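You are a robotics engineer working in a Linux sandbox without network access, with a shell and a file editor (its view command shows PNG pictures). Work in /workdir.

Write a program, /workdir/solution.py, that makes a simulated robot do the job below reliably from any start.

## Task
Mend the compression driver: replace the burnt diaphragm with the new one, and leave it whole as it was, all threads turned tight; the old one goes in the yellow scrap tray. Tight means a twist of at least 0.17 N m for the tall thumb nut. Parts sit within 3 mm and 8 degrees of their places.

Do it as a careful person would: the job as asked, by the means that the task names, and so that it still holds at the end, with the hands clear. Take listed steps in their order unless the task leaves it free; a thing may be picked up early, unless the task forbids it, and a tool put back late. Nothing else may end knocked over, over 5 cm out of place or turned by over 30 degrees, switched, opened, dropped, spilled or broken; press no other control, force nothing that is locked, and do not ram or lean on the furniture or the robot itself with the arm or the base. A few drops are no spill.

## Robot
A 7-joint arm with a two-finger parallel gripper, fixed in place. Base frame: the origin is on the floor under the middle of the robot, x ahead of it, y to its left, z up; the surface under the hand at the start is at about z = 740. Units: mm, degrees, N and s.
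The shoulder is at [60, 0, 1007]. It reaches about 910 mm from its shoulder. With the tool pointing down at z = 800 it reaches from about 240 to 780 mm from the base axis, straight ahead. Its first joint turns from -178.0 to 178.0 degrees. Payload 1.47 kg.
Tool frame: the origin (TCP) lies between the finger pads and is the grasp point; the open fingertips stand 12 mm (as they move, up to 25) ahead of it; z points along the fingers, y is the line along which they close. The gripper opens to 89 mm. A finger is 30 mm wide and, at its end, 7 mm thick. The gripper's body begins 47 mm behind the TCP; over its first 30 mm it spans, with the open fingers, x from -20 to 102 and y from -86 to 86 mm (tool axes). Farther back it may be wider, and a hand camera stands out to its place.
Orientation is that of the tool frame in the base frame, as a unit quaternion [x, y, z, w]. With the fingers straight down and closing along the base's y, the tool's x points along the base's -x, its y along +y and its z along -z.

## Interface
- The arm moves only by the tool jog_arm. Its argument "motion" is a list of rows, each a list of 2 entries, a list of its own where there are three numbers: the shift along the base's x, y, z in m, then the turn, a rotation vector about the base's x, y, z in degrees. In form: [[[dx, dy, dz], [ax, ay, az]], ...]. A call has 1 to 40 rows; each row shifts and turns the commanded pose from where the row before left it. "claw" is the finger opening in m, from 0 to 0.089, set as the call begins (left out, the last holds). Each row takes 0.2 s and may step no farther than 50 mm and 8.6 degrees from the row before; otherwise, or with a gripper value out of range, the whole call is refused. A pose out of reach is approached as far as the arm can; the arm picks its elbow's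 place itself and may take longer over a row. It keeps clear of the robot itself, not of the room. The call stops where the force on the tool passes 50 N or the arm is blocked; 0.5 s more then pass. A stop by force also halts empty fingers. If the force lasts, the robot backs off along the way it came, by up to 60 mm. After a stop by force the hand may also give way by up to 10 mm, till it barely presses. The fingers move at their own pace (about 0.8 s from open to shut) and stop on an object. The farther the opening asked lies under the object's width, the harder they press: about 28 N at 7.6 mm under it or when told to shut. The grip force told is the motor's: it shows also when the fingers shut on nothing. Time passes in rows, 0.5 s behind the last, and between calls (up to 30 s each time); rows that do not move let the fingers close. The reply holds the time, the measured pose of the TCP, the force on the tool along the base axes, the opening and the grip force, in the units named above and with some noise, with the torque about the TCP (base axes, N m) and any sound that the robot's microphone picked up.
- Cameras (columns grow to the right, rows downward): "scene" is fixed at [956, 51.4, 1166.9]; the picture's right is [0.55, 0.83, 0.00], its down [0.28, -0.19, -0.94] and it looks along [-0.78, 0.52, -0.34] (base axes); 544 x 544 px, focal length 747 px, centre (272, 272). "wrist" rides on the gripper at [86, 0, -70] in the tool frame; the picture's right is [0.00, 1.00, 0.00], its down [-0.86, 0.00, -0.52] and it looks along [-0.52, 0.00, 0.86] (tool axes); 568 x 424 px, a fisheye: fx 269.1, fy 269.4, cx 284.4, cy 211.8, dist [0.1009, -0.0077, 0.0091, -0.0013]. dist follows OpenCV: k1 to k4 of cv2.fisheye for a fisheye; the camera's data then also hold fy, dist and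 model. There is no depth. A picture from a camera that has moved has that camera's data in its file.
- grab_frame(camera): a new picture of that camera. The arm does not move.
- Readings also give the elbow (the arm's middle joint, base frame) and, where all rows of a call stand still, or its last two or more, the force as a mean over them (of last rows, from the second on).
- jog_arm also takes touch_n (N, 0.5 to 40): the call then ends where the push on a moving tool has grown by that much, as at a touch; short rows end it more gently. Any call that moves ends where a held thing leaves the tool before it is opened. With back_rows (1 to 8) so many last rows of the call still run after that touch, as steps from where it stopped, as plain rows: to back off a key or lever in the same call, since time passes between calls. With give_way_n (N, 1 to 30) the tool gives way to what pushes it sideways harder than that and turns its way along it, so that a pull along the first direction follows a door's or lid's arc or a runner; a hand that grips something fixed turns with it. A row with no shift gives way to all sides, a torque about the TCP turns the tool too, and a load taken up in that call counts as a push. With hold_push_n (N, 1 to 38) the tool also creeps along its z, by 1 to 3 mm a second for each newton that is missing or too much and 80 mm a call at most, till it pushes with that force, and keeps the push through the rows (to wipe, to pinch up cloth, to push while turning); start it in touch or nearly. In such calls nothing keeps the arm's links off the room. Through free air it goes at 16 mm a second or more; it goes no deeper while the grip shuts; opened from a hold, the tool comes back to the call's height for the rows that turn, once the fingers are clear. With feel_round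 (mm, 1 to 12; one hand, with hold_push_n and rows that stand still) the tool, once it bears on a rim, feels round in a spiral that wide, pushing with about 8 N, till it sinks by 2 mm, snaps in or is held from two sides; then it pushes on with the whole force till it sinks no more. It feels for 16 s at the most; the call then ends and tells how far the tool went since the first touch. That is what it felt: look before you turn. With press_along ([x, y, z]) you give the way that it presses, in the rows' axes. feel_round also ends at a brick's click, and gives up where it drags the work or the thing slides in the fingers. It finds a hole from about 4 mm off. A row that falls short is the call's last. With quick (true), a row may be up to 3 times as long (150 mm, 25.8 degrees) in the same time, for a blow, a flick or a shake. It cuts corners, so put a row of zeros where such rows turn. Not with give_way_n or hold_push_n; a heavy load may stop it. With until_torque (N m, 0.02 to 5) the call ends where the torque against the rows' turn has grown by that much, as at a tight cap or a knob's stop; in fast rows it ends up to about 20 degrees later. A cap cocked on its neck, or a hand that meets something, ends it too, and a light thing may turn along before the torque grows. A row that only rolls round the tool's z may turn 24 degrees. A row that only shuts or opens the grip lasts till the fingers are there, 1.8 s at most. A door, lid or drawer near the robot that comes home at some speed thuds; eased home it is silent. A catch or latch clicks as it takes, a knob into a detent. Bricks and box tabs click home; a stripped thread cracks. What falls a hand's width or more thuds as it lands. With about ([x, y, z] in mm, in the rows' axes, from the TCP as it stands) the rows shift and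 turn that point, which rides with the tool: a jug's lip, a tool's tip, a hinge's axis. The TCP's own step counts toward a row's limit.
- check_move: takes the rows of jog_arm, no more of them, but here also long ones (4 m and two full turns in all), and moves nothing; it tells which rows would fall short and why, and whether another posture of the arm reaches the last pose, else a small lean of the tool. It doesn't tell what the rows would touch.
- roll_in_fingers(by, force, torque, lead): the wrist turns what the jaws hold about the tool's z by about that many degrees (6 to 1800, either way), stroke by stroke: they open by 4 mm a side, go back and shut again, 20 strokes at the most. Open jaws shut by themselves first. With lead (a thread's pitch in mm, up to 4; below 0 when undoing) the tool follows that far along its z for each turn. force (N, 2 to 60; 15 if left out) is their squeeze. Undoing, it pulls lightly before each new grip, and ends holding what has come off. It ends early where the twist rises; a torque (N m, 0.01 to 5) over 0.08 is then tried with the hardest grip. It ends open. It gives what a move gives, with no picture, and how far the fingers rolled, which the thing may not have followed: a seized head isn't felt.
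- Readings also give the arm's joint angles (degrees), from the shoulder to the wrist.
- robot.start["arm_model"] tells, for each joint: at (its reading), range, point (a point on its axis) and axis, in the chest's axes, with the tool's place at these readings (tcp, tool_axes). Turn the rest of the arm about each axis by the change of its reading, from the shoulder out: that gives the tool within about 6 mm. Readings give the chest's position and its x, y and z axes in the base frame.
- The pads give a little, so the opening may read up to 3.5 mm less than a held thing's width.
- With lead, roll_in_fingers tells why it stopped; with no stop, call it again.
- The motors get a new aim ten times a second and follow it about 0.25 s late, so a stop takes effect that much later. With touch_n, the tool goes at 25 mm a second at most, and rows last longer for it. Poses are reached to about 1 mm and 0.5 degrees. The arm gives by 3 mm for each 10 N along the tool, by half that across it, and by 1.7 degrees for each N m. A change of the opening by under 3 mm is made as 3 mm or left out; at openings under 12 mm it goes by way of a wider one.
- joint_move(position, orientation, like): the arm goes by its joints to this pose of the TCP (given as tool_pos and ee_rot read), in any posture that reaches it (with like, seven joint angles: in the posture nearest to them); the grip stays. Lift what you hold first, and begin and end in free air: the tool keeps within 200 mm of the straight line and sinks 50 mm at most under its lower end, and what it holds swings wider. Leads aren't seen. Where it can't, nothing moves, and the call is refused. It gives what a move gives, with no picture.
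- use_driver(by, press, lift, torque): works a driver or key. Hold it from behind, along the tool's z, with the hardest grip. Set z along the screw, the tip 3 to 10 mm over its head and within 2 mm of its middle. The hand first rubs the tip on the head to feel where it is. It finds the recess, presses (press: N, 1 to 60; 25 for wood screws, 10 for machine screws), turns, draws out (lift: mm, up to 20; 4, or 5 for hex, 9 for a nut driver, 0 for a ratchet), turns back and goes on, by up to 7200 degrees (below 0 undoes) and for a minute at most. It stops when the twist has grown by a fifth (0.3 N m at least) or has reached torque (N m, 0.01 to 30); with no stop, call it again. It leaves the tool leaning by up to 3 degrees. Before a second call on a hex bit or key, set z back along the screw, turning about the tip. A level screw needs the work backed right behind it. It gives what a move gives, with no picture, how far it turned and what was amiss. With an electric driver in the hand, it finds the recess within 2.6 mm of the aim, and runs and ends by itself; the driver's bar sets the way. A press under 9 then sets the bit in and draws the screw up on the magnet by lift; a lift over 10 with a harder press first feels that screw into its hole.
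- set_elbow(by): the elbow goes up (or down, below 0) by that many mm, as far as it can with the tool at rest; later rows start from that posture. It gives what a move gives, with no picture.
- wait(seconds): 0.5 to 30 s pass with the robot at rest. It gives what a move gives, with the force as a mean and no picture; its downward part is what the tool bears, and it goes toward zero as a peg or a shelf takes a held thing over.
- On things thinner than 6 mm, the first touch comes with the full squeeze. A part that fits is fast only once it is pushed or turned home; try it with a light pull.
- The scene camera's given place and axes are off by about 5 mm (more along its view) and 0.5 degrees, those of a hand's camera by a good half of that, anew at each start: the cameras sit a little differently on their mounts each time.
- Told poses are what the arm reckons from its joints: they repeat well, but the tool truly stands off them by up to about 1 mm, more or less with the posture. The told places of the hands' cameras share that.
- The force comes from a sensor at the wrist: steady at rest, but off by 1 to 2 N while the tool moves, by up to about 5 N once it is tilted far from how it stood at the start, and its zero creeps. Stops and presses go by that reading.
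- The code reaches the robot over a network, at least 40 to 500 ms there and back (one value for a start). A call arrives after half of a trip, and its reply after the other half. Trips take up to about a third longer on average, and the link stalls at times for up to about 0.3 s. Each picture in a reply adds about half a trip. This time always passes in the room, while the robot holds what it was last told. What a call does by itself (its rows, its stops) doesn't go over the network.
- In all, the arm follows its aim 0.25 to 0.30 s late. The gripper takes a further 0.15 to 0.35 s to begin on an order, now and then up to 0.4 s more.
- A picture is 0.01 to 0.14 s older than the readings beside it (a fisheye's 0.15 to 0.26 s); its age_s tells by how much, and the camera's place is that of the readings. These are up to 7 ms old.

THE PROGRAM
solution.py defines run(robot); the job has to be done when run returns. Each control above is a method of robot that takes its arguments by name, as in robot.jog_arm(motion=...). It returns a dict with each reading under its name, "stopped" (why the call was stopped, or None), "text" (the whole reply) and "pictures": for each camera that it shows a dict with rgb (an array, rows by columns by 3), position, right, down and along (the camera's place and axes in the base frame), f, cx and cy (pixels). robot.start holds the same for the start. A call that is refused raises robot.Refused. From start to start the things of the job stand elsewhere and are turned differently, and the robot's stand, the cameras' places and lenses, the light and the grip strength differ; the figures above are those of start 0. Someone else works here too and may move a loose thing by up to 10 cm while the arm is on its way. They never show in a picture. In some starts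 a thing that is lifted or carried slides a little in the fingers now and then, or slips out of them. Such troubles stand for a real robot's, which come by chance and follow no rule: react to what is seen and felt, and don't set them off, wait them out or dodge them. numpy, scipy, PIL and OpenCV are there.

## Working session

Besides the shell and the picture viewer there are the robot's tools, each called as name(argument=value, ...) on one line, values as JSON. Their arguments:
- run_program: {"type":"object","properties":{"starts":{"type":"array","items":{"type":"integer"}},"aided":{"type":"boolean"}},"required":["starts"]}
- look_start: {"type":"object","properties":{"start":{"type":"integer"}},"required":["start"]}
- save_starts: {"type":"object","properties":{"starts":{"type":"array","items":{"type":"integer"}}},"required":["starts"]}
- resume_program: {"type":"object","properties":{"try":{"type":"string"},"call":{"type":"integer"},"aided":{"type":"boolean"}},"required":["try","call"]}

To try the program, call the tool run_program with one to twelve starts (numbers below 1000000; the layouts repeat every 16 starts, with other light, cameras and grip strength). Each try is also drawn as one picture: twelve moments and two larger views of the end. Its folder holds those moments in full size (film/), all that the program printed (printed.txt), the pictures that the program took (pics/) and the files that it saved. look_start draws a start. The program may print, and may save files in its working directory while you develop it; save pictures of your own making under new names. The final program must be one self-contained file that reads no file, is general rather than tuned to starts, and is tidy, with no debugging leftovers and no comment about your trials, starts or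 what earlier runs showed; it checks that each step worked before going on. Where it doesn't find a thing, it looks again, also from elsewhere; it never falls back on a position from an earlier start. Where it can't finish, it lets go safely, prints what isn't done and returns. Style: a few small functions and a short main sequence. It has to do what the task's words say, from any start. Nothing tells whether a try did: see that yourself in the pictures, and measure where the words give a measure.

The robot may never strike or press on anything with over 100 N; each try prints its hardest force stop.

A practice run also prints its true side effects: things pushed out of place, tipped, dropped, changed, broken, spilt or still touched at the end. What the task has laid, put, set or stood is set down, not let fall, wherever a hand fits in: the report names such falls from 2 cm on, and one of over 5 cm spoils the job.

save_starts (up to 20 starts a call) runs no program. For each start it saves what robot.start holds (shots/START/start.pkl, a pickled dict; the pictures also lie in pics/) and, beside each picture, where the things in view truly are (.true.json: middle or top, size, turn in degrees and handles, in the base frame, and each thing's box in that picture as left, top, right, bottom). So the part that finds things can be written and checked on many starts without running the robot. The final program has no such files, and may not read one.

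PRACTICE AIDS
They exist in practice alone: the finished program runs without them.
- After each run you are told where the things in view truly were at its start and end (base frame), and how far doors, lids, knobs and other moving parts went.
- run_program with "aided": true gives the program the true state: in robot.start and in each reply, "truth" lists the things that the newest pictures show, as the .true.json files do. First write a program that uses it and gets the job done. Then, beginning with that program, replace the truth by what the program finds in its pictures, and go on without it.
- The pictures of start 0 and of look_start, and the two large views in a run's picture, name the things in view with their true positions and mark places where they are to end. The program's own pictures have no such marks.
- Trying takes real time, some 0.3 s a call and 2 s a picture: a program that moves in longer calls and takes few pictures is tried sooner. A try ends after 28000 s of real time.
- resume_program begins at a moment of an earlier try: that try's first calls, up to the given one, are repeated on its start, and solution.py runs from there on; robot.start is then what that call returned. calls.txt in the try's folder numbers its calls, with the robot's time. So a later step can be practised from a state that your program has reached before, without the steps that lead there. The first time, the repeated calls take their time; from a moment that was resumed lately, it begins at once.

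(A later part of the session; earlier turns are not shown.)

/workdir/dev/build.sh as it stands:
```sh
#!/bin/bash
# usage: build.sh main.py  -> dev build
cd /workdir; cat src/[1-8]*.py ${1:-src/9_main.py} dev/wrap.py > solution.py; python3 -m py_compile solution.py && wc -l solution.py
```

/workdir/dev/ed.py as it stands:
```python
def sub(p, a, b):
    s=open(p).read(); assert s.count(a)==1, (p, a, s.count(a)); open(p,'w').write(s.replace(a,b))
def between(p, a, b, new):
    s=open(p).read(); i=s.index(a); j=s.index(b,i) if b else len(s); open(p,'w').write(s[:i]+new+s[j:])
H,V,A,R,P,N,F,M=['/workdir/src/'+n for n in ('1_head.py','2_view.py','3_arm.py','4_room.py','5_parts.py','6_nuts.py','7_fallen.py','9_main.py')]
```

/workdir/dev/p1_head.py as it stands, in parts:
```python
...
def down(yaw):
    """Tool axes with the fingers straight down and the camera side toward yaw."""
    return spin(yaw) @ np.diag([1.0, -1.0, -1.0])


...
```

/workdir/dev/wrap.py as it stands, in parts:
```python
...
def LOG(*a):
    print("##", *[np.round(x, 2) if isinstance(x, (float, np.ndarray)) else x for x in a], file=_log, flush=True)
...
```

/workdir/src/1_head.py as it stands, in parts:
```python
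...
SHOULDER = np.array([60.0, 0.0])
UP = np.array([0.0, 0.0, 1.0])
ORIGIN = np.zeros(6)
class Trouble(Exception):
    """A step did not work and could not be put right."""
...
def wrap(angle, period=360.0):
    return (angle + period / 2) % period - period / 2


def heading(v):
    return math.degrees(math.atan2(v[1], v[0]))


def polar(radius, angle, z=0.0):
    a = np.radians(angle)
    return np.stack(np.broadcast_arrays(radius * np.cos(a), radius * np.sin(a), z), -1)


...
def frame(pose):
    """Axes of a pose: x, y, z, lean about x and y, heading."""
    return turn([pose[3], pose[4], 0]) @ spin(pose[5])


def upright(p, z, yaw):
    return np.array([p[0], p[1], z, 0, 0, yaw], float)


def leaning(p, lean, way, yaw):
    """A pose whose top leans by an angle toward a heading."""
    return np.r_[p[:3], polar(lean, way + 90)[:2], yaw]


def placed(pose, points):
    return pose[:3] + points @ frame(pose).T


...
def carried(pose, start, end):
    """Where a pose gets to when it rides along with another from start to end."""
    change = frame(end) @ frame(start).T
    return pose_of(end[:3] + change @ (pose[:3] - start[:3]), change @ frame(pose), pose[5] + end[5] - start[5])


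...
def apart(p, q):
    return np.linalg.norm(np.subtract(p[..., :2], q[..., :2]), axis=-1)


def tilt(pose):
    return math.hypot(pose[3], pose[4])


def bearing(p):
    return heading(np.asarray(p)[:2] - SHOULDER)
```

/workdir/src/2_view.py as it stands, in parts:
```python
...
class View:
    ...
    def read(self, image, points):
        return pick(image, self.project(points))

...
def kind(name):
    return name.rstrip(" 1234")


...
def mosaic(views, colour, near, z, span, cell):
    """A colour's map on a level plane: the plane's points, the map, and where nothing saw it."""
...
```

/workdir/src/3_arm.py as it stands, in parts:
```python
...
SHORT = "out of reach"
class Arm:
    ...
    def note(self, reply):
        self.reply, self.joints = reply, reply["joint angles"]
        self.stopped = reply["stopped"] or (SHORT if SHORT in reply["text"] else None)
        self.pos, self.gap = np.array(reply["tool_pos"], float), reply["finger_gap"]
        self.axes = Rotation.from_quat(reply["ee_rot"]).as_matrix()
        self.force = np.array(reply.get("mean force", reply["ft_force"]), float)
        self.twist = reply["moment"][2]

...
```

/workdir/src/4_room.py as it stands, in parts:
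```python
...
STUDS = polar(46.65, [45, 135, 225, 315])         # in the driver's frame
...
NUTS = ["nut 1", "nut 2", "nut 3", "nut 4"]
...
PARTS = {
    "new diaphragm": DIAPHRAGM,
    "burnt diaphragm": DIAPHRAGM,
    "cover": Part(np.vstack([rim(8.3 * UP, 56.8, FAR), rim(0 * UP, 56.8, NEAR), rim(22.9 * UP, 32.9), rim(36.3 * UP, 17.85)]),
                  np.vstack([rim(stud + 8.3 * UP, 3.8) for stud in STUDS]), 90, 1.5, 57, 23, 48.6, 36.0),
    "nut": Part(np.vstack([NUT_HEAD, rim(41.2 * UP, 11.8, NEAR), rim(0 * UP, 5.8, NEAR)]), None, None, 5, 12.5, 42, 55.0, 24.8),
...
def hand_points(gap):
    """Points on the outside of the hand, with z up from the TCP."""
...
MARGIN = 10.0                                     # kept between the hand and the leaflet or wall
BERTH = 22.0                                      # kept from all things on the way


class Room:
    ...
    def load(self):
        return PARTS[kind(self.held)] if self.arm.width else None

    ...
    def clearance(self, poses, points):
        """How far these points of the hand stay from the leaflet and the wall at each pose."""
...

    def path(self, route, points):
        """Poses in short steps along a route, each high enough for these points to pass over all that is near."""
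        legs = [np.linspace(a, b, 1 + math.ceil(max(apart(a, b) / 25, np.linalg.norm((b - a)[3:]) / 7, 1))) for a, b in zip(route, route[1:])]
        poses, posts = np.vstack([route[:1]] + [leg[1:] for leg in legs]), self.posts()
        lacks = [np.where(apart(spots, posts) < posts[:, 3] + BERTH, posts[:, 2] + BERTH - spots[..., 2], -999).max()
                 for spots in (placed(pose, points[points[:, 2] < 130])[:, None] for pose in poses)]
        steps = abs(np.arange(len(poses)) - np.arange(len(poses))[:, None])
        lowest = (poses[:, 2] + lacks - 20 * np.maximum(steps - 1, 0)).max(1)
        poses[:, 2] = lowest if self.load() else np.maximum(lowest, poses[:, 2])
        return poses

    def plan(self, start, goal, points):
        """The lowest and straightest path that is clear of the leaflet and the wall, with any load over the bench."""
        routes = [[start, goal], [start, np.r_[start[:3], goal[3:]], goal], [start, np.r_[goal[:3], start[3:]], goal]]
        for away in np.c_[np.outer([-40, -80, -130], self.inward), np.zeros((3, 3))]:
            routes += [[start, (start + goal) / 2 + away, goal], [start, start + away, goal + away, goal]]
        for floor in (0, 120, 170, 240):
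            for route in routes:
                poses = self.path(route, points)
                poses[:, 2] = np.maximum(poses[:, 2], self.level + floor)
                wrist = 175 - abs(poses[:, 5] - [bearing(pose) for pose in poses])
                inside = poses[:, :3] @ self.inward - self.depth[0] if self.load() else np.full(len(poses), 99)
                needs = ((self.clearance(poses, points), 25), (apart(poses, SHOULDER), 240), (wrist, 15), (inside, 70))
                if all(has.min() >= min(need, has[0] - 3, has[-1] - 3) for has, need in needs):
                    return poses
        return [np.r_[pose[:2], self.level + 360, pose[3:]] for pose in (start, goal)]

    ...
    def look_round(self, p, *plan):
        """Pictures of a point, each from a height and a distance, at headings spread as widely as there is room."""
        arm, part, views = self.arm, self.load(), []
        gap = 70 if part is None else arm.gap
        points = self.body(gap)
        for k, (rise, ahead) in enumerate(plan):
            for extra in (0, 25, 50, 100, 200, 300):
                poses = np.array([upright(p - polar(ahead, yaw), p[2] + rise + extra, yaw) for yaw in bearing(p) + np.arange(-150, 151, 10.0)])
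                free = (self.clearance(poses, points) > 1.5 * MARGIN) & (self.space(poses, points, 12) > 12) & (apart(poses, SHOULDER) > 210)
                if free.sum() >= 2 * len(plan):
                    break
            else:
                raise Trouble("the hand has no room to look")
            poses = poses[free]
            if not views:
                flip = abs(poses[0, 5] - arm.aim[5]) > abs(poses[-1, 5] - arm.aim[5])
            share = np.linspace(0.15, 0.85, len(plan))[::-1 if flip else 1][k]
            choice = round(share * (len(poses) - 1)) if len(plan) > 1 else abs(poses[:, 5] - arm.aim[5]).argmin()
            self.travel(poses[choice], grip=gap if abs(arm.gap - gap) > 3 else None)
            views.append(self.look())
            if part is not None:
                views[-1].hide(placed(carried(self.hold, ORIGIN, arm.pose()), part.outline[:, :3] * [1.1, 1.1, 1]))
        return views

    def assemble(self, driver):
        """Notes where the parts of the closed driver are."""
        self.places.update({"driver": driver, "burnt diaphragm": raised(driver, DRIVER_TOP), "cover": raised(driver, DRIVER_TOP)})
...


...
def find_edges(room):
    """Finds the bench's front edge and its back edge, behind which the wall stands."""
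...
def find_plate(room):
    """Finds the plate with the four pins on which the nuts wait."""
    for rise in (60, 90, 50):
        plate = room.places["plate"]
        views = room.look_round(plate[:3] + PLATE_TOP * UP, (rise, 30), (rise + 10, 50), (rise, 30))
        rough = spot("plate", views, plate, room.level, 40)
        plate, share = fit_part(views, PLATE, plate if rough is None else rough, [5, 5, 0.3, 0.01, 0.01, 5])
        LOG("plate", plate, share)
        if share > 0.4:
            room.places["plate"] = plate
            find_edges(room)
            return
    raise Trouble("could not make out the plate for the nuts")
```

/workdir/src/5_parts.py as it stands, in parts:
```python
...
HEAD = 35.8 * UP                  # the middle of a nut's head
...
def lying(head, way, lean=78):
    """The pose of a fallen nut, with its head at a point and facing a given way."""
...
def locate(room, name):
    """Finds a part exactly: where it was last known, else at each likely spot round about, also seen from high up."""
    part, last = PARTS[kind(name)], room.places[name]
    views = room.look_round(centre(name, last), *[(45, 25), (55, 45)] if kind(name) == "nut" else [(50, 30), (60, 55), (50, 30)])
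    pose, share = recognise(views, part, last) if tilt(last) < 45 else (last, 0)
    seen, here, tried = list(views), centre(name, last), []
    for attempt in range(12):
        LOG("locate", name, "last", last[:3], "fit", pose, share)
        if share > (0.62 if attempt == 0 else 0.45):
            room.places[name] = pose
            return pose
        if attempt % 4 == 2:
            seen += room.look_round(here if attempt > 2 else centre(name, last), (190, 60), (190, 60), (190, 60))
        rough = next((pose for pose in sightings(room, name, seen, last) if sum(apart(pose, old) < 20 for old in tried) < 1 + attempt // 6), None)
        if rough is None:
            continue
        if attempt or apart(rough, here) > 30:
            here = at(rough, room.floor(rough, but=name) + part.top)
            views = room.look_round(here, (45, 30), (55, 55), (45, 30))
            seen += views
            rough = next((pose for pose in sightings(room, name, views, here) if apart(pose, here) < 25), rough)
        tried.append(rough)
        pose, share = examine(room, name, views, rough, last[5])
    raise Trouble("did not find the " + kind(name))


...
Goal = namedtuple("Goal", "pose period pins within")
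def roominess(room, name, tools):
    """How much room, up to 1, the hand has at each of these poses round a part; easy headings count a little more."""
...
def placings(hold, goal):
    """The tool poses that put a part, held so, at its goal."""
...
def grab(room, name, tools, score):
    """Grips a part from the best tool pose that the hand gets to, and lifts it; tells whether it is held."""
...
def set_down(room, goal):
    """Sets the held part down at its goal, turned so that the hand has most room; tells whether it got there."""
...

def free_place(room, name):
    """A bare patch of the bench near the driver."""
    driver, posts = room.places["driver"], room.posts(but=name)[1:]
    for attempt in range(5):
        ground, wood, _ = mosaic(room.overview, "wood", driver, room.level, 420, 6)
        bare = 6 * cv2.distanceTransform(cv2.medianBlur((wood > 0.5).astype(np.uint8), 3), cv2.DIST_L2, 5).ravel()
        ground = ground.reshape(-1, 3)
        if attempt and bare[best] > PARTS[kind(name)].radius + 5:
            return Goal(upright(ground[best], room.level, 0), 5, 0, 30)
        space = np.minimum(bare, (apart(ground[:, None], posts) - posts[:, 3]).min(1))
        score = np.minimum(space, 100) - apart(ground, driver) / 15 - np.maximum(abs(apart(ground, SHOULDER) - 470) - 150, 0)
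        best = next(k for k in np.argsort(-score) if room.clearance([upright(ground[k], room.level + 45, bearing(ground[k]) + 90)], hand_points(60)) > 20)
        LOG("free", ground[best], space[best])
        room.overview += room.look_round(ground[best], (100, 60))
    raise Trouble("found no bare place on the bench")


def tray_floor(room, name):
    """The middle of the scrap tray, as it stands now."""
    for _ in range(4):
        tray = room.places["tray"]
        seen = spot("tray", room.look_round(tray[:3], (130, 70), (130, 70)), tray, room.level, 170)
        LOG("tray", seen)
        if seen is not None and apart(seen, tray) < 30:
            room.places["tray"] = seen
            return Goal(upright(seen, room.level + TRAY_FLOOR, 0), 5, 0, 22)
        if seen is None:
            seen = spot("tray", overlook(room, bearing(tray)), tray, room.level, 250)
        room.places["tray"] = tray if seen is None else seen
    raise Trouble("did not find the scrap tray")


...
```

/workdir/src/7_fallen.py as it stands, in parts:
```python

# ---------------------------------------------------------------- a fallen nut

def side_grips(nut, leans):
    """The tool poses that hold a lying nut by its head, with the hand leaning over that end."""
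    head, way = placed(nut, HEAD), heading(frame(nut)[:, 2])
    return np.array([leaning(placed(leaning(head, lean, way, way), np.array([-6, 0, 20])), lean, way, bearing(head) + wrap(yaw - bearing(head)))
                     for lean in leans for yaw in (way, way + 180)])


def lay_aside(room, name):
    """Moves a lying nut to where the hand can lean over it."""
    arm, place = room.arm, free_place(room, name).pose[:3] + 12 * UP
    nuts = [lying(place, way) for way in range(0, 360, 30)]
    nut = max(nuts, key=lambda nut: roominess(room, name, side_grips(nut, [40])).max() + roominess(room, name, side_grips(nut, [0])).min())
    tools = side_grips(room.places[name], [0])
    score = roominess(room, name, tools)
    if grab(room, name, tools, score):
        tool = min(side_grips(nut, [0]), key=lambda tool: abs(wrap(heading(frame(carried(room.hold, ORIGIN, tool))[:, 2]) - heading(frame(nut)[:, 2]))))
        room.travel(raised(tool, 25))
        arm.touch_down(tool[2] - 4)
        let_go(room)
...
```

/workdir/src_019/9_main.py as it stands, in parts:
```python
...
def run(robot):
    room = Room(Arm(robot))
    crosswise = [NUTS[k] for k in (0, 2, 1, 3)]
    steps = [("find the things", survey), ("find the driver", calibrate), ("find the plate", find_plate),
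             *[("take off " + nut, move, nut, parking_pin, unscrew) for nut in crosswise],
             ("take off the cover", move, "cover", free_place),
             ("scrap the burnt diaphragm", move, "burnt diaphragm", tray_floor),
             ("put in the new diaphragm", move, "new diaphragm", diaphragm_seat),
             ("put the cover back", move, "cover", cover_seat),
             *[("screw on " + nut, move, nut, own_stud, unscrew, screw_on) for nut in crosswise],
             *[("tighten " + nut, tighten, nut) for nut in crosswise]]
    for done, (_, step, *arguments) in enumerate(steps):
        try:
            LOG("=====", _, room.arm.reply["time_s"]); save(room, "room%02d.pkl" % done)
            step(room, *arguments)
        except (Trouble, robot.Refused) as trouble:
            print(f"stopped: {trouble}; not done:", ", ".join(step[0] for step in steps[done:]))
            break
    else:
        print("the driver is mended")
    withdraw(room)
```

```bash
cd /workdir && python3 - <<'E'
exec(open('dev/ed.py').read())
# arm: blocked near its own body counts as out of reach
sub(A,'''        self.stopped = reply["stopped"] or (SHORT if SHORT in reply["text"] else None)
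''','''        self.stopped = reply["stopped"] or (SHORT if SHORT in reply["text"] else None)
        if "near the robot's body" in reply["text"]:
            self.stopped = SHORT
''')
# room: lower, slower carrying
between(R,'    def path(self, route, points):','    def plan(','''    def path(self, route, points):
        """Poses in short steps along a route, each high enough for these points to pass over all that is near.

        A load goes slowly and no higher than it must, so that it would not fall far.
        """
        step, berth = (14, LOW_BERTH) if self.load() else (25, BERTH)
        legs = [np.linspace(a, b, 1 + math.ceil(max(apart(a, b) / step, np.linalg.norm((b - a)[3:]) / 7, 1))) for a, b in zip(route, route[1:])]
        poses, posts = np.vstack([route[:1]] + [leg[1:] for leg in legs]), self.posts()
        posts[0, 2] += 6
        lacks = [np.where(apart(spots, posts) < posts[:, 3] + berth, posts[:, 2] + berth - spots[..., 2], -999).max()
                 for spots in (placed(pose, points[points[:, 2] < 130])[:, None] for pose in poses)]
        steps = abs(np.arange(len(poses)) - np.arange(len(poses))[:, None])
        lowest = (poses[:, 2] + lacks - 20 * np.maximum(steps - 1, 0)).max(1)
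        poses[:, 2] = lowest if self.load() else np.maximum(lowest, poses[:, 2])
        return poses

''')
sub(R,'''BERTH = 22.0                                      # kept from all things on the way
''','''BERTH, LOW_BERTH = 22.0, 12.0                     # kept from all things on the way, with an empty hand and with a load
''')
sub(R,'''                poses = np.array([upright(p - polar(ahead, yaw), p[2] + rise + extra, yaw) for yaw in bearing(p) + np.arange(-150, 151, 10.0)])
''','''                over = p + extra * (UP - self.inward / 2)
                poses = np.array([upright(over - polar(ahead, yaw), over[2] + rise, yaw) for yaw in bearing(p) + np.arange(-150, 151, 10.0)])
''')
sub(R,'''    """Finds the plate with the four pins on which the nuts wait."""''','''    """Finds the plate with the pins on which the nuts wait; the first stud is the nearest to it and the first pin the farthest off."""''')
sub(R,'''            room.places["plate"] = plate
            find_edges(room)
''','''            driver = room.places["driver"]
            way = heading(plate - driver) - heading(STUDS[0])
            room.places["plate"] = upright(plate, plate[2], way + wrap(plate[5] - way, 90))
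            room.assemble(upright(driver, driver[2], way + wrap(driver[5] - way, 90)))
            find_edges(room)
''')
# parts
between(P,'def free_place(room, name):','def tray_floor','''def free_place(room, name, near=None):
    """A bare patch of the bench near a point, or else near the driver."""
    near, posts = room.places["driver"] if near is None else near, room.posts(but=name)[1:]
    for attempt in range(5):
        ground, wood, _ = mosaic(room.overview, "wood", near, room.level, 420, 6)
        bare = 6 * cv2.distanceTransform(cv2.medianBlur((wood > 0.5).astype(np.uint8), 3), cv2.DIST_L2, 5).ravel()
        ground = ground.reshape(-1, 3)
        if attempt and bare[best] > PARTS[kind(name)].radius + 5:
            return Goal(upright(ground[best], room.level, 0), 5, 0, 30)
        space = np.minimum(bare, (apart(ground[:, None], posts) - posts[:, 3]).min(1))
        score = np.minimum(space, 100) - apart(ground, near) / 15 - np.maximum(abs(apart(ground, SHOULDER) - 470) - 150, 0)
        best = next(k for k in np.argsort(-score) if room.clearance([upright(ground[k], room.level + 45, bearing(ground[k]) + 90)], hand_points(60)) > 20)
        LOG("free", ground[best], space[best])
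        room.overview += room.look_round(ground[best], (100, 60))
    raise Trouble("found no bare place on the bench")


''')
sub(P,'''        if share > (0.62 if attempt == 0 else 0.45):''','''        if share > (0.62 if attempt == 0 else 0.45 if tilt(pose) < 45 else 0.4):''')
open(F,'w').write('''

# ---------------------------------------------------------------- a fallen nut

def side_grips(nut, leans):
    """The tool poses that hold a fallen nut by its head, with the hand leaning over that end."""
    head, way = placed(nut, HEAD) + 6 * UP * (tilt(nut) > 150), heading(frame(nut)[:, 2])
    return np.array([leaning(placed(leaning(head, lean, way, way), np.array([-6, 0, 20])), lean, way, bearing(head) + wrap(yaw - bearing(head)))
                     for lean in leans for yaw in (way, way + 180)])


def lay_aside(room, name, place):
    """Lays a fallen nut on its side at a place, facing so that the hand can lean over it."""
    nut, upturned = room.places[name], tilt(room.places[name]) > 150
    nuts = [lying(placed(nut, HEAD), way, 179) for way in range(0, 360, 30)] if upturned else [nut]
    tools = np.vstack([side_grips(nut, [40 * upturned]) for nut in nuts])
    if grab(room, name, tools, roominess(room, name, tools)):
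        nuts = [lying(place[:3] + 12 * UP, way, 100 if upturned else tilt(nut)) for way in range(0, 360, 30)]
        ...
''')
E
sed -n 1,60p runs/021_start4/printed.txt | cut -c1-200 | head; grep -h "stand_up\|grab nut" runs/021_*/log.txt | cut -c1-200 | head -40
```

```text
ok 0; ok 1; ok 2; ok 3; ok 4; ok 5; the hand has no room to look
## grab nut 1 [-95.58 559.37 803.04   0.     0.   105.54] 1.34
## grab nut 1 [ 62.48 615.8  795.61   0.    -0.   -60.23] 1.3
## grab nut 2 [-151.05  559.13  802.84   -0.     -0.      0.68] 1.35
## stand_up [-193.59  642.18  744.75   50.09   56.38   -0.  ] [  -0.5     0.46   -0.5     0.38 -184.38   -0.1 ] [0.97 0.97 0.97 0.97 0.97 0.97]
## grab nut 2 [-161.52  613.68  772.94   26.57   29.9   138.38] 0.44
## grab nut 1 [-96.92 559.46 802.72   0.     0.   105.67] 1.34
## grab nut 1 [ 73.44 626.87 795.09   0.    -0.   238.77] 0.82
## grab nut 2 [-151.69  559.26  803.19    0.      0.    110.73] 1.34
## stand_up [-39.47 557.29 746.75  32.39 -58.97   0.  ] [-1.24 -1.29 -1.24 -1.29 -1.22 -1.27] [0.97 0.97 0.97 0.97 0.97 0.97]
## grab nut 2 [-63.16 544.28 780.57   0.    -0.   208.78] -1.0
## grab nut 2 [-63.16 544.28 780.57   0.    -0.    28.78] -2.05
## grab nut 2 [-63.16 544.28 780.57   0.    -0.   208.78] -4.0
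## stand_up [-39.59 557.53 745.87  32.23 -58.81   0.  ] [-1.34 -1.27 -1.34 -1.27 -1.32 -1.25] [0.96 0.96 0.96 0.96 0.96 0.96]
## grab nut 2 [-63.25 544.57 779.82   0.    -0.    28.73] -1.01
## stand_up [194.98 520.03 750.6   44.16  74.2   -0.  ] [   0.96    0.91    0.96    0.91 -183.15    0.91] [0.95 0.95 0.95 0.91 0.95 0.95]
## grab nut 2 [232.78 497.53 772.06  20.46  34.37 -30.76] 0.95
## grab nut 1 [-105.07  565.73  803.02   -7.4   -10.05   -4.45] 1.35
## grab nut 1 [153.52 691.95 853.29   0.     0.   172.3 ] 1.35
## grab nut 2 [-151.28  560.39  803.32    0.      0.    110.66] 1.34
## grab nut 2 [ 82.52 600.49 795.32  -0.    -0.   132.85] 1.35
## grab nut 1 [-95.33 560.01 803.2    0.     0.   105.5 ] 1.34
## grab nut 1 [-47.66 559.27 803.33   0.    -0.   105.9 ] 1.34
## grab nut 1 [ 71.94 544.08 807.21   0.     0.    88.74] 1.35
## grab nut 2 [-102.78  559.72  803.14   -0.     -0.      1.22] 1.35
## grab nut 1 [-96.72 510.42 802.94  -0.     0.   247.07] 1.3
## grab nut 1 [ 53.78 484.87 794.56   0.    -0.   240.74] 1.11
## grab nut 2 [-151.66  509.14  802.62    0.      0.    132.57] 1.36
## grab nut 2 [-153.81  470.02  802.75   -0.      0.    114.46] 1.35
## grab nut 1 [-97.69 509.54 802.74   0.     0.   247.2 ] 1.3
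## grab nut 1 [107.25 492.44 794.82   0.    -0.   -65.48] 1.11
## grab nut 2 [-151.61  509.85  802.56    0.      0.    132.54] 1.36
## grab nut 2 [-95.58 433.68 802.86   0.    -0.   114.74] 1.35
## grab nut 1 [-97.43 509.61 802.66   0.     0.   247.17] 1.3
## stand_up [ 30.51 460.68 747.68  -9.42  78.3   -0.  ] [  -6.88   -0.9    -5.2    -0.59 -186.92   -2.52] [0.97 0.96 0.97 0.96 0.97 0.92]
## grab nut 1 [ 59.43 464.16 774.59  -0.     0.   186.86] -0.56
## stand_up [296.17 452.11 744.34  75.14   0.32  -0.  ] [  -0.46    0.96   -0.46    0.96 -200.1     0.96] [0.98 0.96 0.98 0.96 0.98 0.93]
## grab nut 1 [296.35 409.25 772.7   40.     0.17  90.25] 0.94
## grab nut 1 [358.83 101.86 802.62   0.     0.    43.82] 1.33
```

```bash
cd /workdir && python3 - <<'E'
exec(open('dev/ed.py').read())
open(F,'w').write('''

# ---------------------------------------------------------------- a fallen nut

def side_grips(nut, leans):
    """The tool poses that hold a fallen nut by its head, with the hand leaning over that end."""
    head, way = placed(nut, HEAD) + 6 * UP * (tilt(nut) > 150), heading(frame(nut)[:, 2])
    return np.array([leaning(placed(leaning(head, lean, way, way), np.array([-6, 0, 20])), lean, way, bearing(head) + wrap(yaw - bearing(head)))
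                     for lean in leans for yaw in (way, way + 180)])


def lying_goal(room, name, place):
    """Where the held nut can be laid on its side so that the hand has room to lean over it afterwards."""
    lean, way = max(tilt(room.hold) - 95, 0), heading(frame(room.hold)[:, 2])
    nuts = [carried(room.hold, ORIGIN, leaning(ORIGIN, -lean, way + yaw, yaw)) for yaw in range(0, 360, 20)]
    goals = [Goal(np.r_[place[:3] + 12 * UP - frame(nut) @ HEAD, nut[3:]], 360, 0, 30) for nut in nuts]
    return max(goals, key=lambda goal: min(roominess(room, name, placings(room.hold, goal)).max(),
                                           roominess(room, name, side_grips(goal.pose, [40])).max()))


def stand_up(room, name):
    """Turns a fallen nut toward upright: the hand leans one way to grip it and the other way to set it down.

    One that stands on its head, or lies where the hand cannot lean, is first laid on a bare place.
    """
    nut = room.places[name]
    place = free_place(room, name, nut)
    nuts = [lying(placed(nut, HEAD), way, 179) for way in range(0, 360, 30)] if tilt(nut) > 150 else [nut]
    for leans in ([40, 32, 48], [0]):
        tools = np.vstack([side_grips(nut, leans) for nut in nuts])
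        score = roominess(room, name, tools) - abs(np.hypot(tools[:, 3], tools[:, 4]) - leans[0]) / 200
        LOG("stand_up", nut, score)
        if (score.max() > 0.3 or leans == [0]) and grab(room, name, tools, score):
            set_down(room, place if tilt(room.hold) < 55 else lying_goal(room, name, place.pose))
            return
''')
sub(P,'''        score = np.minimum(space, 100) - apart(ground, near) / 15''','''        score = np.minimum(space, radius + 50) - apart(ground, near) / 15''')
sub(P,'''    near, posts = room.places["driver"] if near is None else near, room.posts(but=name)[1:]
''','''    near, posts, radius = room.places["driver"] if near is None else near, room.posts(but=name)[1:], PARTS[kind(name)].radius
''')
sub(P,'''bare[best] > PARTS[kind(name)].radius + 5:''','''bare[best] > radius + 5:''')
sub(M,'''    crosswise = [NUTS[k] for k in (0, 2, 1, 3)]
''','''    near_first, crosswise = [NUTS[k] for k in (0, 1, 3, 2)], [NUTS[k] for k in (0, 2, 1, 3)]
''')
sub(M,'parking_pin, unscrew) for nut in crosswise]','parking_pin, unscrew) for nut in near_first]')
sub(M,'unscrew, screw_on) for nut in crosswise]','unscrew, screw_on) for nut in near_first[::-1]]')
E
cat dev/lib.py | head -40; cat dev/t15.py
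```

```text
import sys,glob,time,pickle
sys.path.insert(0,'/workdir/dev')
for f in sorted(glob.glob('/workdir/src/*.py')): exec(open(f).read())
from truths import *
np.set_printoptions(precision=2,suppress=True,linewidth=220)
def LOG(*a): print('##',*a)
def pk(f,mount=np.zeros(6),wood=None):
    r,st=pickle.load(open(f,'rb')); v=View(r['pictures']['wrist'],np.array(st['tool_pos']),Rotation.from_quat(st['ee_rot']).as_matrix(),st['finger_gap'],mount)
    if wood is not None: v.paint(wood)
    return v
def crop(v,model,pose,sc=3,half=100,dots=True,gamma=.75):
    eye=(v.origin-pose[:3])@frame(pose); m=model[np.sum(model[:,3:6]*(eye-model[:,:3]),1)*model[:,6]>=0]
    uv=v.project(placed(pose,m[:,:3])); c=(uv.min(0)+uv.max(0))/2
    M=np.array([[sc,0,sc*(half-c[0])],[0,sc,sc*(half-c[1])]]); im=cv2.warpAffine((255*(v.rgb/255)**gamma).astype(np.uint8),M,(int(2*half*sc),int(2*half*sc)),flags=cv2.INTER_CUBIC)
    if dots:
        for q in uv@M[:,:2].T+M[:,2]: cv2.circle(im,(int(q[0]*16),int(q[1]*16)),10,(0,255,0),-1,shift=4)
    return im
def sheet_of(ims,cols,out='/workdir/pics/a.png'):
    ims=list(ims)
    while len(ims)%cols: ims.append(0*ims[0])
    cv2.imwrite(out,np.vstack([np.hstack(ims[i:i+cols]) for i in range(0,len(ims),cols)])[...,::-1])
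def fit_dims(sets,make,dims,spread,reaches=(5,3,2,2),dspread=2.):
    """sets: list of (views,pose); make(dims)->model with a fixed number of rows"""
    names=list(dims); n=len(names); x0=np.r_[[dims[k] for k in names],np.concatenate([p for _,p in sets])]; sp=np.r_[[dspread]*n,np.tile(spread,len(sets))]; x=x0.copy()
    for reach in reaches:
        mod=make(dict(zip(names,x))); M=[]
        for i,(V,_) in enumerate(sets):
            for v in V:
                P,N,T,W=match_edges(v,mod,x[n+6*i:][:6],reach); idx=np.linalg.norm(P[:,None]-mod[None,:,:3],axis=2).argmin(1); M.append((i,v,idx,N,T,W))
        w=np.concatenate([m[5] for m in M])
        def miss(x):
            mod=make(dict(zip(names,x)))
            return np.concatenate([np.sum((v.project(placed(x[n+6*i:][:6],mod[idx,:3]))-T)*N,1) for i,v,idx,N,T,W in M])
        def cost(x):
            m=miss(x); return np.r_[np.sqrt(w)*m/(1+(m*5/reach)**2)**.4,(x-x0)/sp]
        x=least_squares(cost,x,method='lm',x_scale=np.minimum(sp,1),max_nfev=12*len(x)).x
    d=dict(zip(names,np.round(x[:n],2).tolist())); print(d,'mad %.2f'%np.median(abs(miss(x))))
    return d,x[n:].reshape(-1,6)
def rimn(middle,radius,half=0,n=32):
    o=polar(1,np.linspace(0,360,n,endpoint=False)); return np.c_[middle+radius*o,o,np.full(n,half)]
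exec(open('/workdir/dev/lib.py').read())
import re,ast
class A: width=None
ims=[]
for run in sys.argv[1:]:
  for k,L in enumerate(open('/workdir/runs/%s/log.txt'%run).read().split('## DROP')[1:]):
    L=L.split('## =====')[0]; L=re.split('## grab|## free',L)[0]; ns=[int(x) for x in re.findall(r'^(\d+) picture',L,re.M)]
    T=[t for l in L.split('\n') if ' picture [' in l for t in ast.literal_eval(l.split(' picture ')[1]) if t[0][:4]=='tall' and not (t[1][2] in (819,769) and t[3]==0)]
    if not T or T[0][3]<5: continue
    room=Room(A()); vars(room).update(pickle.load(open('/workdir/runs/%s/room%02d.pkl'%(run,10+k),'rb'))); name=("nut 1","nut 2")[k%2]
    last=upright([float(x) for x in re.search(r'guess \[([^\]]*)\]',L)[1].split()],740,0); tr=np.array(T[0][1]); room.places[name]=last
    V=[pk('/workdir/runs/%s/v%03d.pkl'%(run,n),room.mount) for n in ns]
    for v in V: room.prepare(v)
    print(run,k,T[0][1:],'lost %.0f away'%apart(last,tr))
    for n in (2,4,len(V)):
        t=time.process_time(); S=sightings(room,name,V[:n],last); print('   ',n,[int(apart(p,tr)) for p in S][:9],'%.1fs'%(time.process_time()-t))
    near=sorted(V,key=lambda v:np.linalg.norm(v.origin-tr)+500*(1-v.read(v.free,tr[None])[0]))[:3]
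    r=next((p for p in sightings(room,name,near,tr) if apart(p,tr)<30),None)
    if r is not None:
        t=time.process_time(); p,s=examine(room,name,near,r,0); print('    fit',placed(p,21*UP),'tilt %.0f share %.2f'%(tilt(p),s),'%.1fs'%(time.process_time()-t),[int(np.linalg.norm(v.origin-tr)) for v in near])
        for v in near[:2]:
            P=match_edges(v,FALLEN_NUT,p,2)[0]
            if len(P): ims.append(crop(v,np.c_[P,np.zeros((len(P),4))],p,1.8,60))
sheet_of(ims,6)
```

```bash
cd /workdir && python3 - <<'E'
exec(open('dev/ed.py').read())
sub(F,'lean, way = max(tilt(room.hold) - 95, 0),','lean, way = np.clip(tilt(room.hold) - 95, 0, 52),')
E
dev/build.sh; python3 -m pyflakes solution.py 2>&1 | head; nproc
```

```text
1344 solution.py
python3.13: No module named pyflakes
2
```

run_program(starts=[112,113,114,115,116,117,118,119])

```text
start 112: the program ran to its end; ended at 1847 s after 731 calls; force stops 0; side effects: none; picture: runs/022_start112/film.png
truly, at the start (base frame, mm): compression driver middle [332.0, 519.0, 773.0], turned -48.0 degrees; new diaphragm middle [144.0, 495.0, 748.0], turned 69.0 degrees; driver cover middle [332.0, 519.0, 809.0], turned -48.0 degrees; tall thumb nut middle [285.0, 521.0, 819.0], turned -48.0 degrees; tall thumb nut middle [329.0, 472.0, 819.0], turned -48.0 degrees; tall thumb nut middle [378.0, 516.0, 819.0], turned -48.0 degrees; tall thumb nut middle [334.0, 566.0, 819.0], turned -48.0 degrees; yellow scrap tray top [505.0, 472.0, 744.0], turned 0.0 degrees; leaflet middle [12.0, 649.0, 873.0], turned 0.0 degrees
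truly, at the end (base frame, mm): compression driver middle [331.0, 518.0, 773.0], turned -48.0 degrees; driver cover middle [332.0, 518.0, 809.0], turned -47.0 degrees; tall thumb nut middle [285.0, 520.0, 819.0], turned 65.0 degrees; tall thumb nut middle [329.0, 471.0, 819.0], turned 179.0 degrees; tall thumb nut middle [378.0, 516.0, 819.0], turned 168.0 degrees; tall thumb nut middle [334.0, 565.0, 819.0], turned 59.0 degrees; burnt diaphragm middle [500.0, 475.0, 752.0], turned -119.0 degrees; yellow scrap tray top [505.0, 472.0, 744.0], turned 0.0 degrees; scrap tray middle [505.0, 472.0, 754.0], turned 0.0 degrees; leaflet middle [12.0, 649.0, 873.0], turned 0.0 degrees
truly, parts that move: way bar (green end pushed in: it drives in; red: o slides from -5 (shut) to 5 (open) mm: 5 at the start, 5 to 5 on the way, 5 at the end; electric cross screwdriver shaft turns from 0 (shut) to 360 (open) degrees: -0 at the start, -0 to -0 on the way, -0 at the end
the nut slipped from the fingers
the nut slipped from the fingers
the driver is mended

start 113: the program ran to its end; ended at 1669 s after 644 calls; force stops 0; side effects: none; picture: runs/022_start113/film.png
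truly, at the start (base frame, mm): compression driver middle [152.0, 519.0, 773.0], turned 53.0 degrees; new diaphragm middle [-74.0, 483.0, 748.0], turned 60.0 degrees; driver cover middle [152.0, 519.0, 809.0], turned 53.0 degrees; tall thumb nut middle [158.0, 473.0, 819.0], turned 53.0 degrees; tall thumb nut middle [198.0, 526.0, 819.0], turned 53.0 degrees; tall thumb nut middle [145.0, 565.0, 819.0], turned 53.0 degrees; tall thumb nut middle [105.0, 513.0, 819.0], turned 53.0 degrees; yellow scrap tray top [355.0, 572.0, 744.0], turned 0.0 degrees; leaflet middle [-164.0, 737.0, 873.0], turned 2.0 degrees
truly, at the end (base frame, mm): compression driver middle [151.0, 518.0, 773.0], turned 54.0 degrees; driver cover middle [151.0, 518.0, 809.0], turned 54.0 degrees; tall thumb nut middle [158.0, 472.0, 819.0], turned 159.0 degrees; tall thumb nut middle [197.0, 525.0, 819.0], turned 159.0 degrees; tall thumb nut middle [144.0, 564.0, 819.0], turned 160.0 degrees; tall thumb nut middle [105.0, 511.0, 819.0], turned 160.0 degrees; burnt diaphragm middle [359.0, 575.0, 752.0], turned 1.0 degrees; yellow scrap tray top [355.0, 572.0, 744.0], turned 0.0 degrees; scrap tray middle [355.0, 572.0, 754.0], turned 0.0 degrees; leaflet middle [-164.0, 737.0, 873.0], turned 2.0 degrees
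the driver is mended

start 114: the program ran to its end; ended at 2202 s after 914 calls; force stops 0; side effects: none; picture: runs/022_start114/film.png
truly, at the start (base frame, mm): compression driver middle [298.0, 506.0, 773.0], turned -17.0 degrees; new diaphragm middle [148.0, 299.0, 748.0], turned 24.0 degrees; driver cover middle [298.0, 506.0, 809.0], turned -17.0 degrees; tall thumb nut middle [257.0, 484.0, 819.0], turned -17.0 degrees; tall thumb nut middle [320.0, 465.0, 819.0], turned -17.0 degrees; tall thumb nut middle [339.0, 528.0, 819.0], turned -17.0 degrees; tall thumb nut middle [276.0, 547.0, 819.0], turned -17.0 degrees; yellow scrap tray top [455.0, 422.0, 744.0], turned 0.0 degrees; leaflet middle [-67.0, 532.0, 873.0], turned -1.0 degrees
truly, at the end (base frame, mm): compression driver middle [298.0, 506.0, 773.0], turned -17.0 degrees; driver cover middle [298.0, 505.0, 809.0], turned -17.0 degrees; tall thumb nut middle [257.0, 484.0, 819.0], turned 91.0 degrees; tall thumb nut middle [320.0, 464.0, 819.0], turned 93.0 degrees; tall thumb nut middle [339.0, 528.0, 819.0], turned -157.0 degrees; tall thumb nut middle [276.0, 547.0, 819.0], turned 45.0 degrees; burnt diaphragm middle [450.0, 426.0, 752.0], turned 65.0 degrees; yellow scrap tray top [455.0, 422.0, 744.0], turned 0.0 degrees; scrap tray middle [455.0, 422.0, 754.0], turned 0.0 degrees; leaflet middle [-67.0, 532.0, 873.0], turned -1.0 degrees
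truly, parts that move: way bar (green end pushed in: it drives in; red: o slides from -5 (shut) to 5 (open) mm: 5 at the start, 5 to 5 on the way, 5 at the end; electric cross screwdriver shaft turns from 0 (shut) to 360 (open) degrees: -0 at the start, -0 to -0 on the way, -0 at the end
the nut slipped from the fingers
the driver is mended

start 115: the program ran to its end; ended at 1649 s after 684 calls; force stops 0; side effects: none; picture: runs/022_start115/film.png
truly, at the start (base frame, mm): compression driver middle [315.0, -311.0, 773.0], turned -82.0 degrees; new diaphragm middle [381.0, 13.0, 754.0], turned -179.0 degrees; driver cover middle [315.0, -311.0, 809.0], turned -82.0 degrees; tall thumb nut middle [278.0, -283.0, 819.0], turned -82.0 degrees; tall thumb nut middle [287.0, -348.0, 819.0], turned -82.0 degrees; tall thumb nut middle [353.0, -339.0, 819.0], turned -82.0 degrees; tall thumb nut middle [343.0, -274.0, 819.0], turned -82.0 degrees; yellow scrap tray top [511.0, -261.0, 744.0], turned 176.0 degrees; scrap tray middle [511.0, -261.0, 754.0], turned 176.0 degrees
truly, at the end (base frame, mm): compression driver middle [315.0, -310.0, 773.0], turned -82.0 degrees; driver cover middle [315.0, -309.0, 809.0], turned -83.0 degrees; tall thumb nut middle [278.0, -282.0, 819.0], turned 25.0 degrees; tall thumb nut middle [287.0, -347.0, 819.0], turned 39.0 degrees; tall thumb nut middle [352.0, -338.0, 819.0], turned 29.0 degrees; tall thumb nut middle [344.0, -273.0, 819.0], turned 22.0 degrees; burnt diaphragm middle [513.0, -266.0, 752.0], turned -80.0 degrees; yellow scrap tray top [511.0, -261.0, 744.0], turned 176.0 degrees; scrap tray middle [511.0, -261.0, 754.0], turned 176.0 degrees; leaflet middle [534.0, 40.0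, 873.0], turned -88.0 degrees
the driver is mended

start 116: the program ran to its end; ended at 1664 s after 712 calls; force stops 0; side effects: none; picture: runs/022_start116/film.png
truly, at the start (base frame, mm): compression driver middle [187.0, 662.0, 773.0], turned -7.0 degrees; new diaphragm middle [-13.0, 496.0, 754.0], turned 107.0 degrees; driver cover middle [187.0, 662.0, 809.0], turned -7.0 degrees; tall thumb nut middle [151.0, 634.0, 819.0], turned -7.0 degrees; tall thumb nut middle [216.0, 626.0, 819.0], turned -7.0 degrees; tall thumb nut middle [224.0, 691.0, 819.0], turned -7.0 degrees; tall thumb nut middle [159.0, 699.0, 819.0], turned -7.0 degrees; yellow scrap tray top [405.0, 572.0, 744.0], turned 0.0 degrees; leaflet middle [-115.0, 743.0, 873.0], turned 0.0 degrees; woofer screw middle [-445.0, 329.0, 756.0], turned 180.0 degrees; woofer screw middle [-445.0, 293.0, 756.0], turned 180.0 degrees
truly, at the end (base frame, mm): compression driver middle [188.0, 662.0, 773.0], turned -8.0 degrees; driver cover middle [188.0, 661.0, 809.0], turned -8.0 degrees; tall thumb nut middle [150.0, 634.0, 819.0], turned 88.0 degrees; tall thumb nut middle [216.0, 625.0, 819.0], turned -152.0 degrees; tall thumb nut middle [225.0, 690.0, 819.0], turned 105.0 degrees; tall thumb nut middle [160.0, 699.0, 819.0], turned -83.0 degrees; burnt diaphragm middle [410.0, 574.0, 752.0], turned 65.0 degrees; yellow scrap tray top [405.0, 572.0, 744.0], turned 0.0 degrees; leaflet middle [-115.0, 743.0, 873.0], turned 0.0 degrees; scrap tray middle [405.0, 572.0, 754.0], turned 0.0 degrees
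truly, parts that move: way bar (green end pushed in: it drives in; red: o slides from -5 (shut) to 5 (open) mm: 5 at the start, 5 to 5 on the way, 5 at the end; electric cross screwdriver shaft turns from 0 (shut) to 360 (open) degrees: -0 at the start, -0 to -0 on the way, -0 at the end
the driver is mended

start 117: the program ran to its end; ended at 1609 s after 672 calls; force stops 0; side effects: none; picture: runs/022_start117/film.png
truly, at the start (base frame, mm): compression driver middle [213.0, 492.0, 773.0], turned -8.0 degrees; new diaphragm middle [29.0, 507.0, 755.0], turned -130.0 degrees; driver cover middle [213.0, 492.0, 809.0], turned -8.0 degrees; tall thumb nut middle [176.0, 464.0, 819.0], turned -8.0 degrees; tall thumb nut middle [241.0, 455.0, 819.0], turned -8.0 degrees; tall thumb nut middle [251.0, 520.0, 819.0], turned -8.0 degrees; tall thumb nut middle [185.0, 529.0, 819.0], turned -8.0 degrees; yellow scrap tray top [340.0, 649.0, 744.0], turned 82.0 degrees; leaflet middle [-19.0, 720.0, 873.0], turned 2.0 degrees
truly, at the end (base frame, mm): compression driver middle [214.0, 491.0, 773.0], turned -9.0 degrees; driver cover middle [214.0, 491.0, 809.0], turned -9.0 degrees; tall thumb nut middle [176.0, 464.0, 819.0], turned 103.0 degrees; tall thumb nut middle [241.0, 453.0, 819.0], turned 142.0 degrees; tall thumb nut middle [252.0, 519.0, 819.0], turned -141.0 degrees; tall thumb nut middle [186.0, 529.0, 819.0], turned 98.0 degrees; burnt diaphragm middle [339.0, 650.0, 752.0], turned -54.0 degrees; yellow scrap tray top [340.0, 649.0, 744.0], turned 82.0 degrees; scrap tray middle [340.0, 649.0, 754.0], turned 82.0 degrees; leaflet middle [-19.0, 720.0, 873.0], turned 2.0 degrees
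truly, parts that move: electric cross screwdriver shaft turns from 0 (shut) to 360 (open) degrees: -0 at the start, -0 to -0 on the way, -0 at the end; way bar (green end pushed in: it drives in; red: o slides from -5 (shut) to 5 (open) mm: 5 at the start, 5 to 5 on the way, 5 at the end
the nut slipped from the fingers
the driver is mended

start 118: the program ran to its end; ended at 1664 s after 678 calls; force stops 0; side effects: none; picture: runs/022_start118/film.png
truly, at the start (base frame, mm): compression driver middle [212.0, 504.0, 773.0], turned 14.0 degrees; new diaphragm middle [70.0, 416.0, 748.0], turned -148.0 degrees; driver cover middle [212.0, 504.0, 809.0], turned 14.0 degrees; tall thumb nut middle [188.0, 464.0, 819.0], turned 14.0 degrees; tall thumb nut middle [252.0, 480.0, 819.0], turned 14.0 degrees; tall thumb nut middle [236.0, 544.0, 819.0], turned 14.0 degrees; tall thumb nut middle [172.0, 528.0, 819.0], turned 14.0 degrees; yellow scrap tray top [405.0, 522.0, 744.0], turned 0.0 degrees; scrap tray middle [405.0, 522.0, 754.0], turned 0.0 degrees; brass thumb nut middle [725.0, 360.0, 747.0], turned 180.0 degrees
truly, at the end (base frame, mm): compression driver middle [212.0, 503.0, 773.0], turned 15.0 degrees; driver cover middle [213.0, 504.0, 809.0], turned 15.0 degrees; tall thumb nut middle [189.0, 463.0, 819.0], turned 119.0 degrees; tall thumb nut middle [253.0, 480.0, 819.0], turned 127.0 degrees; tall thumb nut middle [236.0, 544.0, 819.0], turned 123.0 degrees; tall thumb nut middle [172.0, 527.0, 819.0], turned -19.0 degrees; burnt diaphragm middle [402.0, 526.0, 752.0], turned 0.0 degrees; yellow scrap tray top [405.0, 522.0, 744.0], turned 0.0 degrees; scrap tray middle [405.0, 522.0, 754.0], turned 0.0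 degrees; leaflet middle [-100.0, 634.0, 873.0], turned -8.0 degrees
truly, parts that move: way bar (green end pushed in: it drives in; red: o slides from -5 (shut) to 5 (open) mm: 5 at the start, 5 to 5 on the way, 5 at the end; electric cross screwdriver shaft turns from 0 (shut) to 360 (open) degrees: -0 at the start, -0 to -0 on the way, -0 at the end
the driver is mended

start 119: the program ran to its end; ended at 1806 s after 718 calls; force stops 0; side effects: none; picture: runs/022_start119/film.png
truly, at the start (base frame, mm): compression driver middle [220.0, 564.0, 773.0], turned -18.0 degrees; new diaphragm middle [-55.0, 374.0, 753.0], turned 0.0 degrees; driver cover middle [220.0, 564.0, 809.0], turned -18.0 degrees; tall thumb nut middle [178.0, 543.0, 819.0], turned -18.0 degrees; tall thumb nut middle [241.0, 522.0, 819.0], turned -18.0 degrees; tall thumb nut middle [261.0, 585.0, 819.0], turned -18.0 degrees; tall thumb nut middle [199.0, 606.0, 819.0], turned -18.0 degrees; yellow scrap tray top [405.0, 472.0, 744.0], turned 0.0 degrees; leaflet middle [-119.0, 590.0, 873.0], turned 0.0 degrees
truly, at the end (base frame, mm): compression driver middle [219.0, 564.0, 773.0], turned -18.0 degrees; driver cover middle [219.0, 565.0, 809.0], turned -18.0 degrees; tall thumb nut middle [177.0, 543.0, 819.0], turned -5.0 degrees; tall thumb nut middle [240.0, 523.0, 819.0], turned -159.0 degrees; tall thumb nut middle [260.0, 586.0, 819.0], turned 92.0 degrees; tall thumb nut middle [197.0, 606.0, 819.0], turned -36.0 degrees; burnt diaphragm middle [401.0, 476.0, 752.0], turned 65.0 degrees; yellow scrap tray top [405.0, 472.0, 744.0], turned 0.0 degrees; scrap tray middle [405.0, 472.0, 754.0], turned 0.0 degrees; leaflet middle [-119.0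, 590.0, 873.0], turned 0.0 degrees
truly, parts that move: electric cross screwdriver shaft turns from 0 (shut) to 360 (open) degrees: -0 at the start, -0 to -0 on the way, -0 at the end; way bar (green end pushed in: it drives in; red: o slides from -5 (shut) to 5 (open) mm: 5 at the start, 5 to 5 on the way, 5 at the end
the driver is mended
```

```bash
cd /workdir; cp -r src src_022
for s in 112 113 114 115 116 117 118 119; do echo "== $s"; grep -E "^## tight" -A1 runs/022_start$s/log.txt | grep -v "^--" | grep -v "jog_" | tr -d '\n' | sed 's/## tight/\n/g' | awk 'NF{n=NF; printf "%s%s n=%d last: %s %s %s | ", $1,$2,n-4,$(n-2),$(n-1),$n}'; echo; grep -E "^## (on|approach new|approach cover|locate new)" runs/022_start$s/log.txt | sed -E 's/ +/ /g; s/axis.*//' | cut -c1-130 | tr '\n' ';'; echo; grep -o "sound[^]]*" runs/022_start$s/log.txt | sort | uniq -c; done
```

```text
== 112
nut1 n=10 last: 0.14 0.26 0.29] | nut3 n=12 last: 0.2 0.25 0.27] | nut2 n=10 last: 0.21 0.27 0.31] | nut4 n=5 last: 0.23 0.26 0.27] | 
## approach cover [0.02 1.4 0.71];## locate new diaphragm last [142.57 494.19 740. ] fit [144.15 494.43 740.29 -0. -0. 69.16] 0.86;## approach new diaphragm [0.71 0.75 1.28];## locate new diaphragm last [331.95 518.84 791.58] fit [331.27 518.28 790.44 0. 0. -47.2 ] 0.83;## approach cover [0.59 0.23 0.12];## on nut 3 2118.44 1 ;## on nut 4 2130.32 1 ;## on nut 2 2117.23 1 ;## on nut 1 2127.4 1 ;
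== 113
nut1 n=6 last: 0.21 0.25 0.34] | nut3 n=11 last: 0.24 0.17 0.28] | nut2 n=12 last: 0.23 0.28 0.25] | nut4 n=5 last: 0.22 0.26 0.27] | 
## approach cover [0.28 1.55 0.34];## locate new diaphragm last [-73.85 482.54 740. ] fit [-73.59 481.89 739.6 0. 0. 59.7 ] 0.82;## approach new diaphragm [-0.44 -0.42 1.05];## locate new diaphragm last [150.64 517.06 790.55] fit [151.61 517.77 789.41 -0. -0. 53.52] 0.76;## approach cover [-0.25 0.9 0.04];## on nut 3 2110.36 1 ;## on nut 4 2121.4 1 ;## on nut 2 2112.17 1 ;## on nut 1 2114.77 1 ;
== 114
nut1 n=12 last: 0.33 0.3 ] | nut3 n=12 last: 0.23 0.32 0.34] | nut2 n=9 last: 0.21 0.25 0.29] | nut4 n=8 last: 0.24 0.3 0.35] | 
## approach cover [-0.27 0.75 0.36];## locate new diaphragm last [150.46 297.15 740. ] fit [148.43 299.1 740.81 0. -0. 24.48] 0.79;## approach new diaphragm [0.15 0.74 0.91];## locate new diaphragm last [298.41 506.92 791.21] fit [298.04 506.05 790.57 0. -0. -16.88] 0.85;## approach cover [ 0.4 0.15 -0.21];## on nut 3 2122.64 1 ;## on nut 4 2120.63 1 ;## on nut 2 2118.1 1 ;## on nut 1 2120.02 1 ;
== 115
nut1 n=8 last: 0.23 0.26 0.32] | nut3 n=8 last: 0.21 0.26 0.28] | nut2 n=13 last: 0.22 0.24 0.32] | nut4 n=6 last: 0.25 0.3 ] | 
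## approach cover [-0.82 0.41 4.95];## approach cover [-0.21 -0.46 0.9 ];## locate new diaphragm last [380.76 13.85 740. ] fit [380.2 14.85 747.02 11.95 1.11 0.88] 0.83;## approach new diaphragm [ 0.26 -0.21 1.06];## locate new diaphragm last [ 314.68 -310.26 791.06] fit [ 314.39 -309.98 790.41 -0. -0. -82.43] 0.8;## approach cover [-0.84 0.81 0.95];## on nut 3 2119.54 1 ;## on nut 4 2115.25 1 ;## on nut 2 2117.4 1 ;## on nut 1 2116.13 1 ;
== 116
nut1 n=7 last: 0.2 0.29 0.26] | nut3 n=11 last: 0.25 0.3 ] | nut2 n=8 last: 0.31 0.3 ] | nut4 n=5 last: 0.23 0.26 0.29] | 
## approach cover [-0.02 -0.22 0.73];## locate new diaphragm last [-12.32 497.72 740. ] fit [-11.48 497.71 747.3 10.32 -8.43 -73.99] 0.84;## approach new diaphragm [0.26 0.85 1.12];## locate new diaphragm last [186.99 663.51 791.12] fit [187.28 663.06 790.19 0. -0. -7.37] 0.85;## approach cover [ 0.58 -1.12 -0.01];## on nut 3 2120.6 1 ;## on nut 4 2114.56 1 ;## on nut 2 2116.32 1 ;## on nut 1 2117.94 1 ;
== 117
nut1 n=10 last: 0.25 0.2 0.27] | nut3 n=9 last: 0.09 0.14 0.25] | nut2 n=6 last: 0.23 0.24 0.27] | nut4 n=12 last: 0.24 0.25 0.28] | 
## approach cover [0.03 0.42 0.52];## locate new diaphragm last [ 31.41 507.98 740. ] fit [ 30.26 508.3 747.7 7.38 -11.11 49.41] 0.82;## approach new diaphragm [ 0.07 -0.17 0.92];## locate new diaphragm last [212.88 491.2 791.02] fit [212.39 491.33 790.59 -0. -0. -8.34] 0.81;## approach cover [-0.02 -0.37 0.16];## on nut 3 2116.02 1 ;## on nut 4 2121.2 1 ;## on nut 2 2121.67 1 ;## on nut 1 2118.51 1 ;
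== 118
nut1 n=4 last: 0.21 0.28 0.29] | nut3 n=10 last: 0.19 0.26 0.33] | nut2 n=6 last: 0.2 0.25 0.26] | nut4 n=12 last: 0.21 0.24 0.29] | 
## approach cover [0.04 0.23 0.56];## locate new diaphragm last [ 70.99 414.34 740. ] fit [ 71.3 415.44 740.09 -0. -0. 32.51] 0.86;## approach new diaphragm [0.29 0.28 1.19];## locate new diaphragm last [213.5 502.94 790.99] fit [213.29 502.32 790.08 0. -0. 14.8 ] 0.83;## approach cover [0.51 0.22 1.23];## on nut 3 2118.05 1 ;## on nut 4 2120.37 1 ;## on nut 2 2119.31 1 ;## on nut 1 2138.5 1 ;
== 119
nut1 n=4 last: 0.22 0.27 0.28] | nut3 n=4 last: 0.19 0.25 0.25] | nut2 n=7 last: 0.23 0.32 0.32] | nut4 n=2 last: [0.26 0.22 0.27] | 
## approach cover [ 0.08 0.33 -0.24];## locate new diaphragm last [-57.19 375.97 740. ] fit [-56.56 375.25 745.04 2.4 8.07 -0.46] 0.86;## approach new diaphragm [-0.05 0.09 0.66];## locate new diaphragm last [219.76 564.72 790.96] fit [220. 564.56 790.48 -0. -0. -18.86] 0.82;## approach cover [-0.23 0.59 -0.07];## on nut 3 2119.64 1 ;## on nut 4 2113.85 1 ;## on nut 2 2112.72 1 ;## on nut 1 2119.51 1 ;
```

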